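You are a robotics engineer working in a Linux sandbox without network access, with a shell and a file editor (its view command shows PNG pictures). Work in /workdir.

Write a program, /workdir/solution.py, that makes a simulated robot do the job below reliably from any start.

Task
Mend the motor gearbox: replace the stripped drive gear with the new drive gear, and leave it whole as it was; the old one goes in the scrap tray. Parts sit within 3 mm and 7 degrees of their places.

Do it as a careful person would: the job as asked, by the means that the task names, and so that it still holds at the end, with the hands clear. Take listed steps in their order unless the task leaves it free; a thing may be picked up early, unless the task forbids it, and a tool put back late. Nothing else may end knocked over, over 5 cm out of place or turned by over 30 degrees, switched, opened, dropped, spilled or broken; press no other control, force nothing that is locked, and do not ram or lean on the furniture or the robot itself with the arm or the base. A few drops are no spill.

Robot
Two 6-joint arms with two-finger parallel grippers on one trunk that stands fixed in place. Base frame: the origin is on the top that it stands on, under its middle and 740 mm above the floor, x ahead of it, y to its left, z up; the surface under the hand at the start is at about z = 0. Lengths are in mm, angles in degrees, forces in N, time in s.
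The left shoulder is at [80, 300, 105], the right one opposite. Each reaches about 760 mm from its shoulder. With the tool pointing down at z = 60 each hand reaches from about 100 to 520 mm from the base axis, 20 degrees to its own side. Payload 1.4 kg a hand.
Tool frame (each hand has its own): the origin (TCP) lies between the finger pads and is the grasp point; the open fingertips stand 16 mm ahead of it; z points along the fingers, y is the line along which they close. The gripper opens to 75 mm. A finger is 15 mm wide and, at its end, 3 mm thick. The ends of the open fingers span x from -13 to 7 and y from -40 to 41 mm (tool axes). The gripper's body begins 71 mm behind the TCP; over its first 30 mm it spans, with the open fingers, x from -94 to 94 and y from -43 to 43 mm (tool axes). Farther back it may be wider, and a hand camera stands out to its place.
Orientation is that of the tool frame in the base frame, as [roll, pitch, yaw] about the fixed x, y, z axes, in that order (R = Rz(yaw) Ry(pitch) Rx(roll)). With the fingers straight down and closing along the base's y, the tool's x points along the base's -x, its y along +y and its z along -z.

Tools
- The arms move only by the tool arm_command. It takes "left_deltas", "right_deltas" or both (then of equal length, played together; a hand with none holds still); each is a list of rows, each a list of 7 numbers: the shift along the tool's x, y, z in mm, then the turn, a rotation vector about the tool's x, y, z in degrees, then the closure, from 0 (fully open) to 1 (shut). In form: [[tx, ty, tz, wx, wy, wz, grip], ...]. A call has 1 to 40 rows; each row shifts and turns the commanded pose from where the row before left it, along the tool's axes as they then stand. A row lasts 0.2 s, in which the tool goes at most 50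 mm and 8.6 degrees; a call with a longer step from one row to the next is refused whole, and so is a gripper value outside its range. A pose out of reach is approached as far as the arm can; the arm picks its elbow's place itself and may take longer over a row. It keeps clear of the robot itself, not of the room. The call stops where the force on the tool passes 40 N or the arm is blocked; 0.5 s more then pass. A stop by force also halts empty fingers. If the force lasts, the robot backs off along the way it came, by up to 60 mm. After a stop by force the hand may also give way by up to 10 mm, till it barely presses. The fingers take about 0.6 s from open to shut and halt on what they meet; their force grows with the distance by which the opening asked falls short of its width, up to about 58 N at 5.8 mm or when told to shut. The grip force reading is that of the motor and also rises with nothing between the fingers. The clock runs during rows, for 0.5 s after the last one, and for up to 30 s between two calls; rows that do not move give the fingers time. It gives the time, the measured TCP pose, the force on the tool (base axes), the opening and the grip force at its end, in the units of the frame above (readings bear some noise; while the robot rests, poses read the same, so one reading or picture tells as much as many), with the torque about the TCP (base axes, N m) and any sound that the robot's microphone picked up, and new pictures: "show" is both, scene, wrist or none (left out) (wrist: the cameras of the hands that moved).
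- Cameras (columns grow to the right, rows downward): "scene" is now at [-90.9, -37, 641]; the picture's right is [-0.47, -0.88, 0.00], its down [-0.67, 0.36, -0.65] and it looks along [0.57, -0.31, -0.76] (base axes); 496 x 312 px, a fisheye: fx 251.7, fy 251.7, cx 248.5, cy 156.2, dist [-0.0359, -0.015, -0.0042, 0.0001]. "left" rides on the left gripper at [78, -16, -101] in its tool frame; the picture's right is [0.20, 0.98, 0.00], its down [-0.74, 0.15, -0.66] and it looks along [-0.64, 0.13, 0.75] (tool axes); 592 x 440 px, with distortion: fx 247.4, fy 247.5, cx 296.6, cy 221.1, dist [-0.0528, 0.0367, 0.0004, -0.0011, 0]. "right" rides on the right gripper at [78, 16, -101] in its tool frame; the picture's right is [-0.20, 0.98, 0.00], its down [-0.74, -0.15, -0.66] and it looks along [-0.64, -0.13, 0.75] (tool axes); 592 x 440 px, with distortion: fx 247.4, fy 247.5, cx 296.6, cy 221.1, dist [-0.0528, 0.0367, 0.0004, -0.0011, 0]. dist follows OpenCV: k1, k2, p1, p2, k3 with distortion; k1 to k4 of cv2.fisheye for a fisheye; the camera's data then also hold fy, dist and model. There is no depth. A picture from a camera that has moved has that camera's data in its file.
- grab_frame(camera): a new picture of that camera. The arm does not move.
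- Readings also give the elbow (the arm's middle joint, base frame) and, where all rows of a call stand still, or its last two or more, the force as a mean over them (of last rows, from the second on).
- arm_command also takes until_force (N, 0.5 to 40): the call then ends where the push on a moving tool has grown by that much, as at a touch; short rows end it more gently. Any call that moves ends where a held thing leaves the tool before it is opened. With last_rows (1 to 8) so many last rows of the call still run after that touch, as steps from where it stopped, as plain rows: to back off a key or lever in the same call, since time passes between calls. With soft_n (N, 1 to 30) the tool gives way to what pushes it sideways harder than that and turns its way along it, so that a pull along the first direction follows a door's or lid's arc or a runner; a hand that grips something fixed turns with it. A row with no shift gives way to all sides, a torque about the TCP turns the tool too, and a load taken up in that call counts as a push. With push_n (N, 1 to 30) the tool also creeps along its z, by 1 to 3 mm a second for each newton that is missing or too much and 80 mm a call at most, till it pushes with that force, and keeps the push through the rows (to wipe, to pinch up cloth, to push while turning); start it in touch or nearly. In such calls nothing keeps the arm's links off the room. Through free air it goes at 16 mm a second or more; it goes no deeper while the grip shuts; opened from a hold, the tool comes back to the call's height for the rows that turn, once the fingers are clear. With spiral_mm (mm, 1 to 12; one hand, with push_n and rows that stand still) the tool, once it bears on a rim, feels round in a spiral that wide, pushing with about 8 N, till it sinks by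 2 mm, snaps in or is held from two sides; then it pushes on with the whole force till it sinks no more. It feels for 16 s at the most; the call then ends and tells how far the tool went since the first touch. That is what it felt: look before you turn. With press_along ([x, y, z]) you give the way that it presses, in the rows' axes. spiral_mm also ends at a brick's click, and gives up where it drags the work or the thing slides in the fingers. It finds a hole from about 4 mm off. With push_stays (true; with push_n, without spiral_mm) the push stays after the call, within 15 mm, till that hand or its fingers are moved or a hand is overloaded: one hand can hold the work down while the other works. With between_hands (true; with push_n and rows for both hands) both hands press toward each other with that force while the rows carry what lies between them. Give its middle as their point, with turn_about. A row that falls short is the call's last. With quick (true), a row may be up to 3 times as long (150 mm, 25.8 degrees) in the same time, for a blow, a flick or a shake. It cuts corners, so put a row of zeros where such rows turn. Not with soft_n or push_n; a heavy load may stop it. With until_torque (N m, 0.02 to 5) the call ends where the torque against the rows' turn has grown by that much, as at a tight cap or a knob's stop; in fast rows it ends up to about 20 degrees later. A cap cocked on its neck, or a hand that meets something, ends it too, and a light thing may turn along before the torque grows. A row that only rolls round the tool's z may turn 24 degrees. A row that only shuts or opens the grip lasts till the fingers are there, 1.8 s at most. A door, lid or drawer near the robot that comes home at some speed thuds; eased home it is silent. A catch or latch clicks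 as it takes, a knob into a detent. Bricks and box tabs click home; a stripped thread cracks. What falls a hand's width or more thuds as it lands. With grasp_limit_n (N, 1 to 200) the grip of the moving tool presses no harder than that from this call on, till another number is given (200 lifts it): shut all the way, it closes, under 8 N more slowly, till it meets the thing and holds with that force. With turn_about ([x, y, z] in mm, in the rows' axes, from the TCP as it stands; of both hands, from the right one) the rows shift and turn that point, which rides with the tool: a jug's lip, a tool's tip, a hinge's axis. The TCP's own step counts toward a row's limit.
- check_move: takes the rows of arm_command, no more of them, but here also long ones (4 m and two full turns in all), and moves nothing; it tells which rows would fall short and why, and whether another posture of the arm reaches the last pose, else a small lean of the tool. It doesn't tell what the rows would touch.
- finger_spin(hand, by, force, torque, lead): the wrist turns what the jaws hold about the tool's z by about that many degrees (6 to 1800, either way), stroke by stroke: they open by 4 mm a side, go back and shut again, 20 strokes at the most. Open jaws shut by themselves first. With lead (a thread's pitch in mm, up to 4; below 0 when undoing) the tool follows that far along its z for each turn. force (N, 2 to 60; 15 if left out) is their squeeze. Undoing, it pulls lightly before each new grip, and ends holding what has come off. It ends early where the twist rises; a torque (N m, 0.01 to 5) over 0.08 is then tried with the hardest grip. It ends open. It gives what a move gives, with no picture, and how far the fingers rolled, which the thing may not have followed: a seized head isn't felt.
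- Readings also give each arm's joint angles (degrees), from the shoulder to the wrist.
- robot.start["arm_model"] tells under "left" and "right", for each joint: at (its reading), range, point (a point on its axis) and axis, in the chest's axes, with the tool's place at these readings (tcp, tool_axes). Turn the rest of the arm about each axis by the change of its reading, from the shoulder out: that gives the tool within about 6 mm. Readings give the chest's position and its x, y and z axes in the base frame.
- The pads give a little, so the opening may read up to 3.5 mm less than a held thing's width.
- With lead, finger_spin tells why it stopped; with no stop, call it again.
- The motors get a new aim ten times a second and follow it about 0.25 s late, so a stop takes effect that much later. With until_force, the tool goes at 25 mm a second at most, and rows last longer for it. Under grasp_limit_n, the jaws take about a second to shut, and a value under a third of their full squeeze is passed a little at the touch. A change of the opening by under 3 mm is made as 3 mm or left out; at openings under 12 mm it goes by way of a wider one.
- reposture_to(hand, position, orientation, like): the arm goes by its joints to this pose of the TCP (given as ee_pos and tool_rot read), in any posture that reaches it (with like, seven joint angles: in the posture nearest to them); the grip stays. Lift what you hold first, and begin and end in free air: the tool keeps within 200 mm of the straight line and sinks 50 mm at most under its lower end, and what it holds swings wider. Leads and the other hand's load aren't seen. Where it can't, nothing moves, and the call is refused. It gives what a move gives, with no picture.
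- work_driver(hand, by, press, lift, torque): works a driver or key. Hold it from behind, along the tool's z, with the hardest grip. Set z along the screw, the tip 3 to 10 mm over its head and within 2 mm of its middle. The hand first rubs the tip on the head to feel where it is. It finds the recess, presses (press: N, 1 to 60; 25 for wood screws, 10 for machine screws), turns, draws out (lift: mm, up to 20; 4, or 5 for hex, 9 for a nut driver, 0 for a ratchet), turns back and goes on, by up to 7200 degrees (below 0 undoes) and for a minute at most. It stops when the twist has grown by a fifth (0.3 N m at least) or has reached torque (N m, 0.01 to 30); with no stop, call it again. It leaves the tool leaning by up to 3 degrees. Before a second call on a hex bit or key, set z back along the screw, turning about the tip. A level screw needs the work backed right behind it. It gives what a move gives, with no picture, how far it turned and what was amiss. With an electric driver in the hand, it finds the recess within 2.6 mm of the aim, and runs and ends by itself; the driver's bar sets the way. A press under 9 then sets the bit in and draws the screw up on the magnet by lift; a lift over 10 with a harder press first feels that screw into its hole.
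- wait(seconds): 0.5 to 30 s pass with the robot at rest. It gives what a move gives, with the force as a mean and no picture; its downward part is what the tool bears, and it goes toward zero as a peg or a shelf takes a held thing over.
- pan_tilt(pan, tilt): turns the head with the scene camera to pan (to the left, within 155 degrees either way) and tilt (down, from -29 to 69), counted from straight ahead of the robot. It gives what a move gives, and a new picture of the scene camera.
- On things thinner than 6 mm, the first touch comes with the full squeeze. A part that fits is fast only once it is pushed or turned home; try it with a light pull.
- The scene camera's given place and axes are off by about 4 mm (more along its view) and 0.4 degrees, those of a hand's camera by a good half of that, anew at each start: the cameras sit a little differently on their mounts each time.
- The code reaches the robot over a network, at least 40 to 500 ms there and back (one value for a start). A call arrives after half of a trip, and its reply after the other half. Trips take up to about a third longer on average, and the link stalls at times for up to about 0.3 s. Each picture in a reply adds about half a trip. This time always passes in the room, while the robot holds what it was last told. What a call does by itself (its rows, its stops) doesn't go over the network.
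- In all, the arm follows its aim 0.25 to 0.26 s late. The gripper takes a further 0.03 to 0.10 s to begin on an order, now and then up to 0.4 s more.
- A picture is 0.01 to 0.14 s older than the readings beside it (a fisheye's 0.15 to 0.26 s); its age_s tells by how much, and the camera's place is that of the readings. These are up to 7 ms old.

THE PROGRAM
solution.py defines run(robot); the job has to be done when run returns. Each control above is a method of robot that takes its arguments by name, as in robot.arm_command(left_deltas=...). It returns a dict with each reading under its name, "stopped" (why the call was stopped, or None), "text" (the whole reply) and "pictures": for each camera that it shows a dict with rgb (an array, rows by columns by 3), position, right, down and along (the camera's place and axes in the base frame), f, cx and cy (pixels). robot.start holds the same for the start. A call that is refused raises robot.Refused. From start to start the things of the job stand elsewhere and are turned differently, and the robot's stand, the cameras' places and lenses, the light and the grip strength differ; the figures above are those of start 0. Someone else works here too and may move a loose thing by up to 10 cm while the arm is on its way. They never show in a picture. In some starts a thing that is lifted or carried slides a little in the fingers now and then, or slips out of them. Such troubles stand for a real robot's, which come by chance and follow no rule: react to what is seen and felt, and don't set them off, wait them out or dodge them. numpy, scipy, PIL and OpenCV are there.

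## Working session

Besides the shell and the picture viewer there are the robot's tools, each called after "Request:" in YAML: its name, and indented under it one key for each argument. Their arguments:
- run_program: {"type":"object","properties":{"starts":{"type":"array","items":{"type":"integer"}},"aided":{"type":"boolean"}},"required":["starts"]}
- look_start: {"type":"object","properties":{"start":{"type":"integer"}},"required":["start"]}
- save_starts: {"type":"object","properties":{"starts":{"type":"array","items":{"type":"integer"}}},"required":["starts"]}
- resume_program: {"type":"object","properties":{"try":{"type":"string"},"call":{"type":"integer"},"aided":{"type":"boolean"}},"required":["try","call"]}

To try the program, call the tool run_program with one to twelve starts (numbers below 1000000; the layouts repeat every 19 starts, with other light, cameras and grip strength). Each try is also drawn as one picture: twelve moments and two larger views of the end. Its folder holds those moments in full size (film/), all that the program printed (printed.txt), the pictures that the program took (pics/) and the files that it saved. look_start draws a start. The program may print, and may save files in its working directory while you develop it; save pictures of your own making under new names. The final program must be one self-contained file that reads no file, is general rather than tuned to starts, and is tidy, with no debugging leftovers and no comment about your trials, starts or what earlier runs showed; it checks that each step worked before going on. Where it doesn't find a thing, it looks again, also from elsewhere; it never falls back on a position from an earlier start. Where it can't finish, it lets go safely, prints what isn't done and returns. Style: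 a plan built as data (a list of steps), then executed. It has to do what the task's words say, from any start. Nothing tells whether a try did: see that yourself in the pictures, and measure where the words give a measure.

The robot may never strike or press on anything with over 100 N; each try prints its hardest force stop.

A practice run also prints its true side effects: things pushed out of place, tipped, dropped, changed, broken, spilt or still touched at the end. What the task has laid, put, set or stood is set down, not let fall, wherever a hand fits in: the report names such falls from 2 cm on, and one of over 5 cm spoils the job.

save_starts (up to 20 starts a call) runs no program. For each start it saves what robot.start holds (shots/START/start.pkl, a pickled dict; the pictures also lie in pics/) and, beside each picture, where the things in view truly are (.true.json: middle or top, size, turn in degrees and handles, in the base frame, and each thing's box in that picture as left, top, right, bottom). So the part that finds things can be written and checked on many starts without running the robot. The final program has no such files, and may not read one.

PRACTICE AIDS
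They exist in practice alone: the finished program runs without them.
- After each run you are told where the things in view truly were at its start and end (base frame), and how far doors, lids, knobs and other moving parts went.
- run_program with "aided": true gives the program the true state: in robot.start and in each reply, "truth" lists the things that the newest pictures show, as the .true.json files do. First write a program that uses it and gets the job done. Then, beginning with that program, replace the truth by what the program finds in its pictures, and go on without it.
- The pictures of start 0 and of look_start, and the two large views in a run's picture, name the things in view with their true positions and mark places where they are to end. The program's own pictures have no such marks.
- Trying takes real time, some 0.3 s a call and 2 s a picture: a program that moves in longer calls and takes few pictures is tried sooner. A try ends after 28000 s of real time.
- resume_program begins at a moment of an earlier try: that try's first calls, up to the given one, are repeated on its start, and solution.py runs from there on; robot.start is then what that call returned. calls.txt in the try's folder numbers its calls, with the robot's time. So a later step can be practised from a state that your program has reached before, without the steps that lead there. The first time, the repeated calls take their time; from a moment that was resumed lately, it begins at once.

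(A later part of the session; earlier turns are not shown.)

Request:
run_program:
  starts: [0,5,14]
  aided: true

```text
start 0: the program ran to its end; ended at 90 s after 100 calls; force stops 0; side effects: none; picture: runs/004_start0/film.png
truly, at the start (base frame, mm): drill gear case middle [366.0, 107.0, 51.0], turned -71.0 degrees; drive gear middle [340.0, -53.0, 22.0], turned -100.0 degrees; armature middle [370.0, 95.0, 125.0], turned -71.0 degrees; field coil middle [370.0, 95.0, 136.0], turned -71.0 degrees; gear cover middle [366.0, 107.0, 86.0], turned -71.0 degrees; scrap top [268.0, -213.0, 4.0], turned -56.0 degrees; scrap tray middle [268.0, -213.0, 14.0], turned -56.0 degrees; strip-down board middle [238.0, 415.0, 33.0], turned -88.0 degrees; gearbox leaflet middle [565.0, 123.0, 133.0], turned -90.0 degrees; spares board middle [345.0, -54.0, 13.0], turned -100.0 degrees
truly, at the end (base frame, mm): drill gear case middle [366.0, 107.0, 51.0], turned -71.0 degrees; drive gear middle [340.0, -53.0, 22.0], turned -100.0 degrees; armature middle [370.0, 95.0, 125.0], turned -71.0 degrees; field coil middle [370.0, 95.0, 136.0], turned -71.0 degrees; gear cover middle [366.0, 107.0, 86.0], turned -71.0 degrees; scrap top [268.0, -213.0, 4.0], turned -56.0 degrees; strip-down board middle [238.0, 415.0, 33.0], turned -88.0 degrees; scrap tray middle [268.0, -213.0, 14.0], turned -56.0 degrees; gearbox leaflet middle [565.0, 123.0, 133.0], turned -90.0 degrees; spares board middle [345.0, -54.0, 13.0], turned -100.0 degrees
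00 left hand would fall short: row 25, 26, 27, 28, 29 (row 25: the arm would meet the robot's body; short by 9.0 mm and 0.0 degrees; no clear posture reaches the last pose from here; it does with the tool turned by [-8.0, 11.0, -7.0] degrees about the base axes)
CHECK 50 200 380 100 every row is in reach
CHECK 50 250 380 100 every row is in reach
CHECK 40 25 380 150 left hand would fall short: row 20, 21, 22, 23, 24, 25, 26, 27, 28, 29 (row 20: the arm would meet the robot's body; short by 5.0 mm and 0.0 degrees; no clear posture reaches the last pose from here)
CHECK 40 70 380 130 left hand would fall short: row 18, 19, 20, 21, 22, 23, 24, 25, 26, 27, 28, 29 (row 18: the arm would meet the robot's body; short by 8.0 mm and 0.0 degrees; no clear posture reaches the last pose from here)
CHECK 40 110 380 100 left hand would fall short: row 18, 19, 20, 21, 22, 23, 24, 25, 26, 27, 28, 29 (row 18: the arm would meet the robot's body; short by 10.0 mm and 0.0 degrees; no clear posture reaches the last pose from here; it does with the tool turned by [14.0, 21.0, 16.0] 
CHECK 40 150 380 100 left hand would fall short: row 20, 21, 22, 23, 24, 25, 26, 27, 28, 29 (row 20: the arm would meet the robot's body; short by 4.0 mm and 0.0 degrees; no clear posture reaches the last pose from here; it does with the tool turned by [0.0, 15.0, 0.0] degrees abo
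CHECK 40 200 380 100 every row is in reach
CHECK 40 250 380 100 every row is in reach
CHECK 30 25 380 260 left hand would fall short: row 18, 19, 20, 21, 22, 23, 24, 25, 26, 27, 28, 29 (row 18: joint 3 at its end (1 is at the shoulder); short by 11.0 mm and 0.0 degrees; no clear posture reaches the last pose from here)
CHECK 30 70 380 180 left hand would fall short: row 20, 21, 22, 23, 24, 25, 26, 27, 28, 29 (row 20: the arm would meet the robot's body; short by 9.0 mm and 0.0 degrees; no clear posture reaches the last pose from here)
CHECK 30 110 380 150 left hand would fall short: row 18, 19, 20, 21, 22, 23, 24, 25, 26, 27, 28, 29 (row 18: the arm would meet the robot's body; short by 13.0 mm and 0.0 degrees; no clear posture reaches the last pose from here)
CHECK 30 150 380 120 left hand would fall short: row 18, 19, 20, 21, 22, 23, 24, 25, 26, 27, 28, 29 (row 18: the arm would meet the robot's body; short by 5.0 mm and 0.0 degrees; no clear posture reaches the last pose from here; it does with the tool turned by [0.0, 30.0, 0.0] deg
CHECK 30 200 380 100 every row is in reach
CHECK 30 250 380 100 every row is in reach

start 5: the program ran to its end; ended at 93 s after 57 calls; force stops 0; side effects: none; picture: runs/004_start5/film.png
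truly, at the start (base frame, mm): drill gear case middle [340.0, 111.0, 51.0], turned -107.0 degrees; drive gear middle [331.0, -65.0, 22.0], turned -93.0 degrees; armature middle [336.0, 99.0, 125.0], turned -107.0 degrees; field coil middle [336.0, 99.0, 136.0], turned -107.0 degrees; gear cover middle [340.0, 111.0, 86.0], turned -107.0 degrees; scrap top [318.0, -229.0, 4.0], turned -80.0 degrees; scrap tray middle [318.0, -229.0, 14.0], turned -80.0 degrees; strip-down board middle [280.0, 402.0, 33.0], turned -105.0 degrees; spares board middle [336.0, -65.0, 13.0], turned -93.0 degrees; gearbox leaflet middle [561.0, 51.0, 133.0], turned -90.0 degrees
truly, at the end (base frame, mm): drill gear case middle [340.0, 111.0, 51.0], turned -107.0 degrees; drive gear middle [331.0, -65.0, 22.0], turned -93.0 degrees; armature middle [336.0, 99.0, 125.0], turned -107.0 degrees; field coil middle [336.0, 99.0, 136.0], turned -107.0 degrees; gear cover middle [340.0, 111.0, 86.0], turned -107.0 degrees; scrap top [318.0, -229.0, 4.0], turned -80.0 degrees; strip-down board middle [280.0, 402.0, 33.0], turned -105.0 degrees; scrap tray middle [318.0, -229.0, 14.0], turned -80.0 degrees; spares board middle [336.0, -65.0, 13.0], turned -93.0 degrees; gearbox leaflet middle [561.0, 51.0, 133.0], turned -90.0 degrees
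.0 q [34.2, -16.2, 0.0, 110.4, 60.6, 89.9, 0.0] None
step left t 64.0 aim [273.7 155.8 163. ] err [-0.5 -0.6  1.3] [-0.2 -0.1 -0.1] F [1.0, -0.9, 0.1] w 75.0 q [34.2, -16.2, 0.0, 110.4, 60.6, 89.9, 0.0] None
step left t 65.0 aim [273.7 155.8 162. ] err [-0.6 -0.6  1.9] [-0.2 -0.1 -0.1] F [-0.2, 0.1, -0.2] w 75.0 q [34.2, -16.2, 0.0, 110.5, 60.5, 89.9, 0.0] None
step left t 66.3 aim [273.7 155.8 160. ] err [-0.4 -0.6  2.5] [-0.2 -0.1 -0.1] F [0.0, -0.6, 1.0] w 75.0 q [34.1, -16.2, 0.0, 110.9, 60.1, 89.9, 0.0] None
step left t 67.6 aim [273.7 155.8 158. ] err [-1.  -0.3  1.2] [-0.   0.1 -0.1] F [0.4, 0.5, 1.5] w 75.0 q [34.1, -16.2, 0.0, 111.5, 59.8, 89.9, 0.0] None
step left t 68.8 aim [273.7 155.8 160. ] err [-1.1 -0.6 -0.8] [-0.   0.1 -0.2] F [-0.1, -0.7, 0.4] w 75.0 q [34.2, -16.2, 0.0, 111.5, 59.8, 89.9, 0.0] None
x left t 71.4 aim [350. 330. 180.] err [-0.6  0.7 -0.4] [ 0.2 -0.4 -0. ] F [-1.4, -0.1, -0.1] w 75.0 q [-6.3, -3.9, 0.0, 95.8, 67.8, 88.0, -6.0] None
spare right t 74.0 aim [331. -65. 100.] err [-1.4 -0.6  1.2] [ 0.3 -0.  -0.6] F [-1.5, -0.9, -0.7] w 75.0 q [40.8, 29.0, 0.0, 73.4, 77.3, 89.8, 0.4] None
spare right t 76.1 aim [346.1 -51.9  55. ] err [0.4 0.6 0.8] [-0.1  0.1  0.4] F [0.6, 0.5, 0.9] w 75.0 q [37.9, 29.1, 0.0, 83.2, 62.9, 89.7, 26.5] None
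spare right t 78.5 aim [331. -65.  55.] err [ 1.7  0.  -1.6] [-0.3  0.4 -0.5] F [0.9, 1.0, -0.1] w 75.0 q [40.7, 4.7, 0.0, 118.4, 27.3, 90.0, 0.3] None
spare right t 80.5 aim [331. -65. 150.] err [-0.6 -2.  -1. ] [ 0.3 -0.2 -0.2] F [-0.9, -1.6, -1.7] w 75.0 q [40.7, 9.5, 0.0, 88.7, 61.4, 89.9, 0.0] None
gb right t 82.4 aim [278.1  20.1 160. ] err [ 0.7 -0.8  1.1] [ 0.5 -0.2 -0.3] F [-0.6, -0.1, -0.2] w 75.0 q [55.6, 16.6, 0.0, 77.1, 65.7, 90.0, 0.2] None
gb right t 84.1 aim [289.3  36.6  90. ] err [2.3 0.4 6.6] [ 0.8 -0.6 -0.3] F [0.7, 0.7, 1.5] w 75.0 q [55.5, 20.5, 0.0, 86.9, 51.7, 90.0, 0.0] None
gb right t 86.0 aim [295.   44.9  90. ] err [ 1.1 -0.7 -2.2] [-0.6  0.2 -0.4] F [0.0, 1.2, 0.8] w 75.0 q [55.7, 4.5, 0.0, 117.2, 13.9, 90.3, 0.1] None
gb right t 87.7 aim [300.6  53.1 170. ] err [ 1.  -1.6 -5.6] [-0.5  0.2 -0.3] F [0.0, -1.6, -1.6] w 75.0 q [55.6, 3.8, 0.0, 100.3, 31.4, 90.1, 0.0] None
gb right t 89.4 aim [295.   44.9 240. ] err [ 1.2 -1.2  0.5] [ 0.5 -0.4 -0.2] F [-0.5, -0.6, -1.4] w 75.0 q [55.5, 7.9, 0.0, 76.2, 55.2, 90.1, -0.1] None
x right t 92.5 aim [ 300. -230.  250.] err [3.5 1.8 0.5] [ 0.2 -0.4  0.1] F [1.4, -0.4, 0.6] w 75.0 q [15.2, -20.3, 0.0, 95.9, 69.1, 87.1, -3.9] None

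start 14: the program ran to its end; ended at 71 s after 57 calls; force stops 0; side effects: none; picture: runs/004_start14/film.png
truly, at the start (base frame, mm): drill gear case middle [405.0, 115.0, 51.0], turned -59.0 degrees; drive gear middle [367.0, -50.0, 22.0], turned -92.0 degrees; armature middle [412.0, 104.0, 125.0], turned -59.0 degrees; field coil middle [412.0, 104.0, 136.0], turned -59.0 degrees; gear cover middle [405.0, 115.0, 86.0], turned -59.0 degrees; scrap top [414.0, -214.0, 4.0], turned -77.0 degrees; scrap tray middle [414.0, -214.0, 14.0], turned -77.0 degrees; strip-down board middle [277.0, 389.0, 33.0], turned -91.0 degrees; gearbox leaflet middle [613.0, 171.0, 133.0], turned -91.0 degrees; spares board middle [372.0, -50.0, 13.0], turned -92.0 degrees
truly, at the end (base frame, mm): drill gear case middle [405.0, 115.0, 51.0], turned -59.0 degrees; drive gear middle [367.0, -50.0, 22.0], turned -92.0 degrees; armature middle [412.0, 104.0, 125.0], turned -59.0 degrees; field coil middle [412.0, 104.0, 136.0], turned -59.0 degrees; gear cover middle [405.0, 115.0, 86.0], turned -59.0 degrees; scrap top [414.0, -214.0, 4.0], turned -77.0 degrees; strip-down board middle [277.0, 389.0, 33.0], turned -91.0 degrees; scrap tray middle [414.0, -214.0, 14.0], turned -77.0 degrees; spares board middle [372.0, -50.0, 13.0], turned -92.0 degrees; gearbox leaflet middle [613.0, 171.0, 133.0], turned -91.0 degrees
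q [28.2, -4.4, 0.0, 101.2, 58.4, 89.8, 0.0] None
step left t 48.6 aim [334.5 152.8 163. ] err [-0.8 -0.2 -0.7] [-0.1  0.3  0. ] F [0.0, 0.2, -0.7] w 74.9 q [28.2, -4.4, 0.0, 101.2, 58.4, 89.8, 0.0] None
step left t 49.5 aim [334.5 152.8 162. ] err [-0.8 -0.2  0.3] [-0.1  0.3  0. ] F [-1.1, 0.4, -0.1] w 74.9 q [28.2, -4.4, 0.0, 101.2, 58.4, 89.8, 0.0] None
step left t 50.4 aim [334.5 152.8 160. ] err [-0.  -0.2  1.8] [-0.2  0.1  0. ] F [0.5, 0.1, -0.6] w 74.9 q [28.1, -4.5, 0.0, 101.4, 58.1, 89.8, 0.0] None
step left t 51.3 aim [334.5 152.8 158. ] err [ 0.5 -0.6  2.4] [-0.2 -0.   0. ] F [0.4, 1.0, 0.7] w 74.9 q [28.2, -4.4, 0.0, 101.7, 57.6, 89.8, 0.0] None
step left t 52.2 aim [334.5 152.8 160. ] err [ 0.5 -0.4  0.5] [-0.2 -0.   0. ] F [0.7, 0.2, 0.6] w 74.9 q [28.1, -4.4, 0.0, 101.7, 57.7, 89.8, 0.0] None
x left t 54.1 aim [350. 330. 180.] err [-2.6 -1.  -1.2] [ 0.2 -0.1  0.4] F [0.7, 0.4, -0.1] w 74.9 q [-6.0, -4.2, 0.0, 96.3, 67.9, 88.2, -5.4] None
spare right t 56.5 aim [367. -50. 100.] err [-2.1 -0.6  2. ] [ 0.4 -0.2 -0.6] F [-3.2, -1.4, -1.6] w 74.9 q [39.1, 38.9, 0.0, 57.5, 83.1, 89.8, 0.5] None
spare right t 58.3 aim [382.5 -37.4  55. ] err [-0.7  1.8 -4.5] [-0.3  0.3  0.6] F [1.9, 1.6, -0.4] w 74.9 q [36.6, 38.5, 0.0, 69.5, 67.5, 89.8, 26.8] None
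spare right t 60.2 aim [367. -50.  55.] err [ 1.8 -1.5 -2.4] [-0.5  0.4 -0.6] F [1.0, 1.4, 0.0] w 74.9 q [38.9, 12.5, 0.0, 109.5, 28.6, 90.3, 0.2] None
spare right t 61.7 aim [367. -50. 150.] err [ 0.5 -1.9 -1. ] [ 0.2 -0.5 -0.2] F [-1.7, -1.3, -0.9] w 74.9 q [38.9, 18.2, 0.0, 77.9, 63.5, 90.2, 0.0] None
gb right t 63.0 aim [334.7  30.4 160. ] err [-0.4 -1.6 -0.1] [ 0.2 -0.3 -0.1] F [-1.8, -2.9, -0.8] w 74.9 q [50.2, 27.4, 0.0, 62.3, 70.0, 90.1, 0.0] None
gb right t 64.3 aim [347.5  45.8  90. ] err [-0.2 -1.   6.5] [ 0.3 -0.4 -0.1] F [-0.3, 1.4, 0.5] w 74.9 q [50.2, 30.4, 0.0, 72.3, 56.8, 90.1, 0.0] None
gb right t 65.8 aim [353.9  53.5  90. ] err [-0.3 -1.1 -4.2] [-0.5  0.5 -0.1] F [0.9, 1.0, -0.7] w 74.9 q [50.2, 13.4, 0.0, 107.4, 14.9, 90.0, 0.1] None
gb right t 67.1 aim [360.3  61.2 170. ] err [ 0.2 -1.2 -4.5] [-0.2  0.2 -0.2] F [-1.3, -0.7, -0.3] w 74.9 q [50.1, 12.9, 0.0, 89.8, 32.6, 90.0, 0.0] None
gb right t 68.4 aim [353.9  53.5 240. ] err [ 1.4 -2.1  0.7] [ 0.2 -0.1 -0.2] F [-1.9, -1.9, -1.4] w 74.9 q [49.9, 18.7, 0.0, 62.3, 58.8, 89.9, -0.2] None
x right t 71.1 aim [ 300. -230.  250.] err [0.6 1.  2.7] [-0.  -0.4 -0.3] F [-0.1, 0.1, 1.2] w 74.9 q [15.6, -20.7, 0.0, 95.6, 69.8, 87.8, -3.4] None
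```

```bash
cd /workdir; ls runs; grep -v CHECK runs/*_start0/printed.txt | cut -c1-150 | head -64
```

```text
002_start2
003_start2
004_start0
004_start14
004_start5
board left t 2.0 aim [246.4 420.4 130. ] err [ 3.9  0.3 -0.3] [ 0.3 -0.1  0.4] F [1.9, 0.3, 0.3] w 75.0 q [-32.4, -2.6, 0.0, 105.7, 74.7, 90.3, 0.9] N
board left t 3.7 aim [288.4 447.6 100. ] err [-4.4 -1.1 -0.3] [-0.1  0.4  0.6] F [-1.3, 0.0, -0.6] w 75.0 q [-29.0, 6.4, 0.0, 103.4, 68.7, 90.2, -25.5
board left t 6.2 aim [238. 415.  60.] err [7.7 1.  8.1] [ 0.1 -2.  -0.8] F [0.8, 0.5, 5.4] w 75.0 q [-38.3, -12.8, 0.0, 128.4, 52.7, 87.8, 24.1] None
board left t 8.0 aim [254.8 425.9 120. ] err [-3.6 -1.2 -4.3] [-0.3  1.   0.5] F [-0.3, 0.8, -0.7] w 75.0 q [-32.8, -27.5, 0.0, 129.4, 49.1, 90.6, 0.4
board left t 9.3 aim [271.6 436.7 200. ] err [-1.8 -1.2 -1.3] [-0.2 -0.1  0.1] F [-1.5, 0.2, -1.7] w 0.0 q [-33.0, -11.3, 0.0, 97.7, 73.7, 89.9, 0.1] 
board left t 10.4 aim [313.6 463.9 230. ] err [-3.8 -1.8 -2.7] [-0.2  0.8 -0.2] F [-0.9, -0.3, -0.9] w 38.0 q [-32.8, -7.8, 0.0, 90.2, 68.5, 90.2, -0.
board left t 11.8 aim [257.5 419.5 160. ] err [1.7 1.6 0.5] [ 0.3 -0.3  0.8] F [1.0, 0.1, 1.3] w 75.0 q [-31.2, -12.3, 0.0, 106.7, 70.9, 85.6, -17.0] 
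gb left t 14.3 aim [272.9 165.6 160. ] err [-2.3  2.5  0.6] [ 0.3  0.7 -0. ] F [0.3, 1.0, -0.3] w 75.0 q [32.0, -8.1, 0.0, 103.2, 70.7, 89.9, -0.2] No
gb left t 15.5 aim [289.9 155.  100. ] err [-0.2  0.7  4. ] [-0.2 -0.3  0.1] F [-0.4, 0.6, 0.0] w 75.0 q [32.1, 4.7, 0.0, 103.8, 66.2, 90.0, 0.0] None
gb left t 17.2 aim [278. 126. 120.] err [ 1.5 -0.3  0.1] [-0.1  0.4 -0.1] F [0.6, 0.2, -0.6] w 75.0 q [41.2, -10.0, 0.0, 115.3, 52.8, 101.4, 26.7] Non
gb left t 19.1 aim [310.9 178.1 130. ] err [-0.6 -1.  -0.6] [ 0.1 -0.1  0.5] F [-1.8, 0.3, -0.9] w 75.0 q [23.2, -10.6, 0.0, 113.7, 54.6, 78.4, -26.3]
gb left t 20.6 aim [306.8 144.3 170. ] err [ 1.8 -0.8  1.2] [-0.1  0.4 -0. ] F [1.7, -0.4, 0.4] w 75.0 q [32.0, -21.3, 0.0, 117.5, 44.2, 89.6, 0.0] No
gb left t 21.9 aim [306.8 144.3 240. ] err [-0.7  1.1 -1.4] [-0.1 -0.1  0. ] F [-0.1, 0.2, -1.7] w 75.0 q [32.1, -9.1, 0.0, 88.7, 70.3, 89.9, -0.1] No
gb left t 23.2 aim [357.5 112.3 245. ] err [-1.1 -0.   0.4] [-0.  -0.2  0.1] F [-2.2, 0.5, -1.6] w 75.0 q [32.4, 6.3, 0.0, 71.5, 73.9, 90.2, 0.2] None
gb left t 24.7 aim [298.3 149.6 230. ] err [ 4.3 -4.6  1.8] [-0.7 -0.3  0.4] F [1.3, -0.6, 1.5] w 75.0 q [36.5, -6.8, 0.0, 87.5, 73.7, 91.6, -20.6] No
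step left t 26.2 aim [298.3 149.6 160. ] err [ 0.3 -1.1  1. ] [ 0.5 -0.1  0. ] F [0.2, -0.5, 0.8] w 75.0 q [32.7, -10.6, 0.0, 106.8, 58.9, 90.6, 0.2] 
step left t 27.1 aim [299.2 149.1 160. ] err [ 0.3 -0.8  1. ] [ 0.2 -0.  -0.1] F [-1.0, 0.7, 0.4] w 75.0 q [32.5, -10.5, 0.0, 106.8, 58.8, 90.2, 0.1] 
step left t 27.9 aim [300.  148.6 160. ] err [-0.5 -0.3  1. ] [ 0.2 -0.  -0. ] F [0.3, 0.0, 0.3] w 75.0 q [32.5, -10.5, 0.0, 106.8, 58.8, 90.3, 0.2] N
step left t 28.7 aim [300.9 148.  160. ] err [-1.3  0.2  0.6] [ 0.3  0.1 -0. ] F [-0.2, 0.1, 0.2] w 75.0 q [32.5, -10.4, 0.0, 106.7, 58.8, 90.3, 0.2] 
step left t 29.5 aim [302.5 147.  160. ] err [-3.1  1.  -0.4] [ 0.4  0.3 -0. ] F [-0.6, 0.8, -1.3] w 75.0 q [32.5, -10.1, 0.0, 106.7, 58.9, 90.3, 0.2]
step left t 30.4 aim [301.7 147.5 160. ] err [-2.3  0.6 -0.4] [ 0.4  0.2 -0. ] F [-0.7, 0.4, 0.0] w 75.0 q [32.5, -10.1, 0.0, 106.7, 58.9, 90.3, 0.2] 
step left t 31.2 aim [300.9 148.  160. ] err [-1.4  0.1 -0.4] [ 0.4  0.2 -0. ] F [-1.3, -0.6, -0.2] w 75.0 q [32.5, -10.1, 0.0, 106.7, 58.8, 90.3, 0.2
step left t 32.0 aim [300.  148.6 160. ] err [ 0.2  0.5 -0.5] [0.3 0.3 0.1] F [-0.6, -0.3, 0.0] w 75.0 q [32.3, -10.2, 0.0, 106.8, 58.8, 90.2, 0.1] No
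step left t 32.9 aim [298.3 149.6 160. ] err [ 1.6 -0.3  0.5] [0.3 0.1 0.1] F [0.4, -0.9, 1.2] w 75.0 q [32.3, -10.4, 0.0, 106.8, 58.8, 90.2, 0.1] Non
step left t 33.7 aim [296.6 150.7 160. ] err [ 2.6 -1.2  0.9] [ 0.2 -0.1  0.1] F [0.4, -1.0, 0.6] w 75.0 q [32.3, -10.7, 0.0, 107.0, 58.8, 90.2, 0.1] 
step left t 34.6 aim [298.3 149.6 160. ] err [ 1.  -0.1  0.9] [ 0.2 -0.   0.1] F [0.5, 0.1, -0.4] w 75.0 q [32.3, -10.7, 0.0, 107.0, 58.8, 90.2, 0.1] 
step left t 35.4 aim [298.8 150.5 160. ] err [ 0.7 -0.2  0.9] [0.1 0.  0.2] F [-0.6, -1.5, -0.6] w 75.0 q [32.0, -10.7, 0.0, 107.0, 58.8, 90.1, -0.1] 
step left t 36.2 aim [299.4 151.3 160. ] err [ 0.8 -0.   1. ] [0.1 0.  0.2] F [-0.1, 0.1, -0.7] w 75.0 q [31.8, -10.7, 0.0, 107.0, 58.8, 90.0, -0.2] N
step left t 37.1 aim [299.9 152.2 160. ] err [0.9 0.  0.9] [0.1 0.  0.2] F [-0.7, -1.0, 0.1] w 75.0 q [31.6, -10.7, 0.0, 107.0, 58.8, 89.9, -0.4] None
step left t 37.9 aim [301.  153.9 160. ] err [0.6 0.  0.9] [0.1 0.  0.3] F [-0.1, 0.0, 0.6] w 75.0 q [31.1, -10.7, 0.0, 106.9, 58.8, 89.7, -0.8] None
step left t 38.8 aim [300.4 153.  160. ] err [1.  0.6 0.9] [0.1 0.  0.2] F [0.9, 0.0, 0.0] w 75.0 q [31.2, -10.7, 0.0, 107.0, 58.8, 89.8, -0.8] None
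step left t 39.6 aim [299.9 152.2 160. ] err [1.1 0.4 1. ] [0.1 0.  0.1] F [0.0, 0.3, -0.9] w 75.0 q [31.4, -10.7, 0.0, 107.0, 58.8, 89.8, -0.8] None
step left t 40.5 aim [299.4 151.3 160. ] err [1.4 0.9 1. ] [0.1 0.  0.1] F [0.5, 0.6, 0.4] w 75.0 q [31.5, -10.7, 0.0, 107.0, 58.8, 89.8, -0.7] None
step left t 41.3 aim [298.3 149.6 160. ] err [1.2 1.  0.8] [ 0.1  0.1 -0.1] F [0.0, 0.1, 0.4] w 75.0 q [31.9, -10.7, 0.0, 107.0, 58.8, 89.8, -0.3] Non
step left t 42.2 aim [297.2 148.  160. ] err [1.  0.5 0.8] [-0.1  0.2 -0.2] F [0.0, 0.9, 0.1] w 75.0 q [32.4, -10.7, 0.0, 107.0, 58.8, 89.8, 0.0] None
step left t 43.0 aim [298.3 149.6 160. ] err [ 0.2 -0.6  0.7] [-0.1  0.2 -0.1] F [0.1, 0.5, 0.1] w 75.0 q [32.2, -10.7, 0.0, 107.0, 58.8, 89.8, 0.0] N
step left t 43.9 aim [298.3 149.6 161. ] err [ 0.1 -0.7 -0.2] [-0.1  0.2 -0.1] F [0.2, -0.1, -0.2] w 75.0 q [32.3, -10.7, 0.0, 107.0, 58.8, 89.8, 0.0]
step left t 44.7 aim [298.3 149.6 162. ] err [ 0.3 -0.7 -1.1] [-0.1  0.2 -0.1] F [0.9, 0.4, -0.4] w 75.0 q [32.2, -10.7, 0.0, 107.0, 58.8, 89.8, 0.0] 
step left t 45.6 aim [298.3 149.6 163. ] err [ 0.3 -1.  -1.6] [-0.2  0.1 -0.1] F [-0.4, 0.3, -0.1] w 75.0 q [32.2, -10.7, 0.0, 106.9, 58.9, 89.8, 0.0]
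step left t 46.4 aim [298.3 149.6 165. ] err [ 0.5 -1.2 -0.7] [-0.2  0.  -0.2] F [-1.3, 0.7, -1.4] w 75.0 q [32.3, -10.7, 0.0, 106.2, 59.4, 89.8, 0.0]
step left t 47.3 aim [298.3 149.6 164. ] err [ 0.8 -0.7  0.2] [-0.2  0.  -0.1] F [0.4, 0.2, -0.5] w 75.0 q [32.2, -10.7, 0.0, 106.2, 59.4, 89.8, 0.0] 
step left t 48.1 aim [298.3 149.6 163. ] err [ 0.7 -1.   1.2] [-0.2  0.  -0.1] F [-0.4, 0.6, 0.3] w 75.0 q [32.2, -10.7, 0.0, 106.2, 59.4, 89.8, 0.0] 
step left t 49.0 aim [298.3 149.6 162. ] err [ 1.  -0.9  2.2] [-0.2  0.   0. ] F [0.6, -0.4, 1.2] w 75.0 q [32.1, -10.7, 0.0, 106.2, 59.3, 89.8, 0.0] 
step left t 49.8 aim [298.3 149.6 160. ] err [ 0.8 -0.6  3.5] [-0.2  0.1  0. ] F [-0.3, -1.5, 0.4] w 75.0 q [32.2, -10.7, 0.0, 106.4, 59.2, 89.8, 0.0]
step left t 50.7 aim [298.3 149.6 158. ] err [ 0.1 -0.9  2.3] [-0.   0.3 -0.1] F [0.6, 0.2, 1.3] w 75.0 q [32.2, -10.7, 0.0, 107.1, 58.7, 89.8, 0.0] N
step left t 51.6 aim [298.3 149.6 160. ] err [ 0.1 -0.7  0.4] [-0.   0.3 -0.1] F [-0.3, 0.3, -0.8] w 75.0 q [32.2, -10.7, 0.0, 107.1, 58.8, 89.8, 0.0]
x left t 53.6 aim [350. 330. 180.] err [-0.3 -1.2  0. ] [ 0.2 -0.3  0.2] F [-0.5, 0.8, -1.0] w 75.0 q [-5.9, -3.9, 0.0, 95.7, 67.9, 88.2, -5.5] None
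spare right t 56.0 aim [340. -53. 100.] err [ 1.5 -2.6  2.6] [ 0.4 -0.  -0.5] F [-0.7, -1.0, -1.2] w 75.0 q [40.9, 33.0, 0.0, 66.9, 79.7, 89.7, -0.1] 
spare right t 57.7 aim [355.  -39.8  55. ] err [-1.3  0.4 -2.6] [-0.4  0.6  0.5] F [0.0, 0.6, 0.5] w 75.0 q [38.6, 32.9, 0.0, 78.1, 64.7, 89.7, 26.7] 
spare right t 59.6 aim [340. -53.  55.] err [ 1.3 -0.7 -2.3] [-0.6  0.4 -0.8] F [1.4, 1.1, 0.0] w 75.0 q [41.3, 8.0, 0.0, 114.9, 27.8, 90.5, 0.5] None
spare right t 61.1 aim [340. -53. 150.] err [ 0.3 -1.6 -1.3] [ 0.1 -0.2 -0.1] F [-2.0, -1.5, -0.8] w 75.0 q [41.2, 13.2, 0.0, 84.4, 62.3, 90.0, 0.0] N
gb right t 62.4 aim [299.9  19.1 160. ] err [ 0.6 -0.8  2. ] [ 0.3 -0.1 -0.1] F [-0.6, -1.0, -0.9] w 75.0 q [52.9, 19.8, 0.0, 72.7, 67.1, 90.0, 0.0] N
gb right t 63.7 aim [311.9  35.1  90. ] err [0.9 0.4 6.7] [ 0.6 -0.3 -0.2] F [-0.1, -0.5, 0.2] w 75.0 q [53.0, 23.3, 0.0, 82.8, 53.2, 90.0, 0.2] None
gb right t 65.2 aim [317.9  43.   90. ] err [ 0.6  0.8 -2.9] [-0.6  0.5 -0.2] F [0.9, 1.2, 0.0] w 75.0 q [53.1, 7.4, 0.0, 114.1, 14.3, 90.1, 0.2] None
gb right t 66.5 aim [323.9  51.  170. ] err [-0.1 -1.2 -5.9] [-0.5  0.5 -0.2] F [0.0, -0.8, -1.2] w 75.0 q [53.0, 6.4, 0.0, 97.4, 31.9, 90.0, 0.1] Non
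gb right t 67.7 aim [317.9  43.  240. ] err [-1.  -3.1  0.3] [ 0.2 -0.2 -0. ] F [-0.3, -1.4, -0.8] w 75.0 q [53.0, 10.3, 0.0, 73.2, 56.1, 90.0, -0.1] 
x right t 70.5 aim [ 300. -230.  250.] err [2.6 0.4 2.1] [ 0.  -0.5 -0.2] F [0.6, 0.0, 1.5] w 75.0 q [15.1, -20.5, 0.0, 95.6, 69.4, 87.4, -3.9] None
x left t 71.7 aim [400. 300. 140.] err [-1.4 -0.5  3.4] [-0.2  0.  -0.1] F [0.7, 0.7, 0.4] w 75.0 q [0.0, 5.7, 0.0, 94.4, 60.0, 89.8, 0.0] None
```

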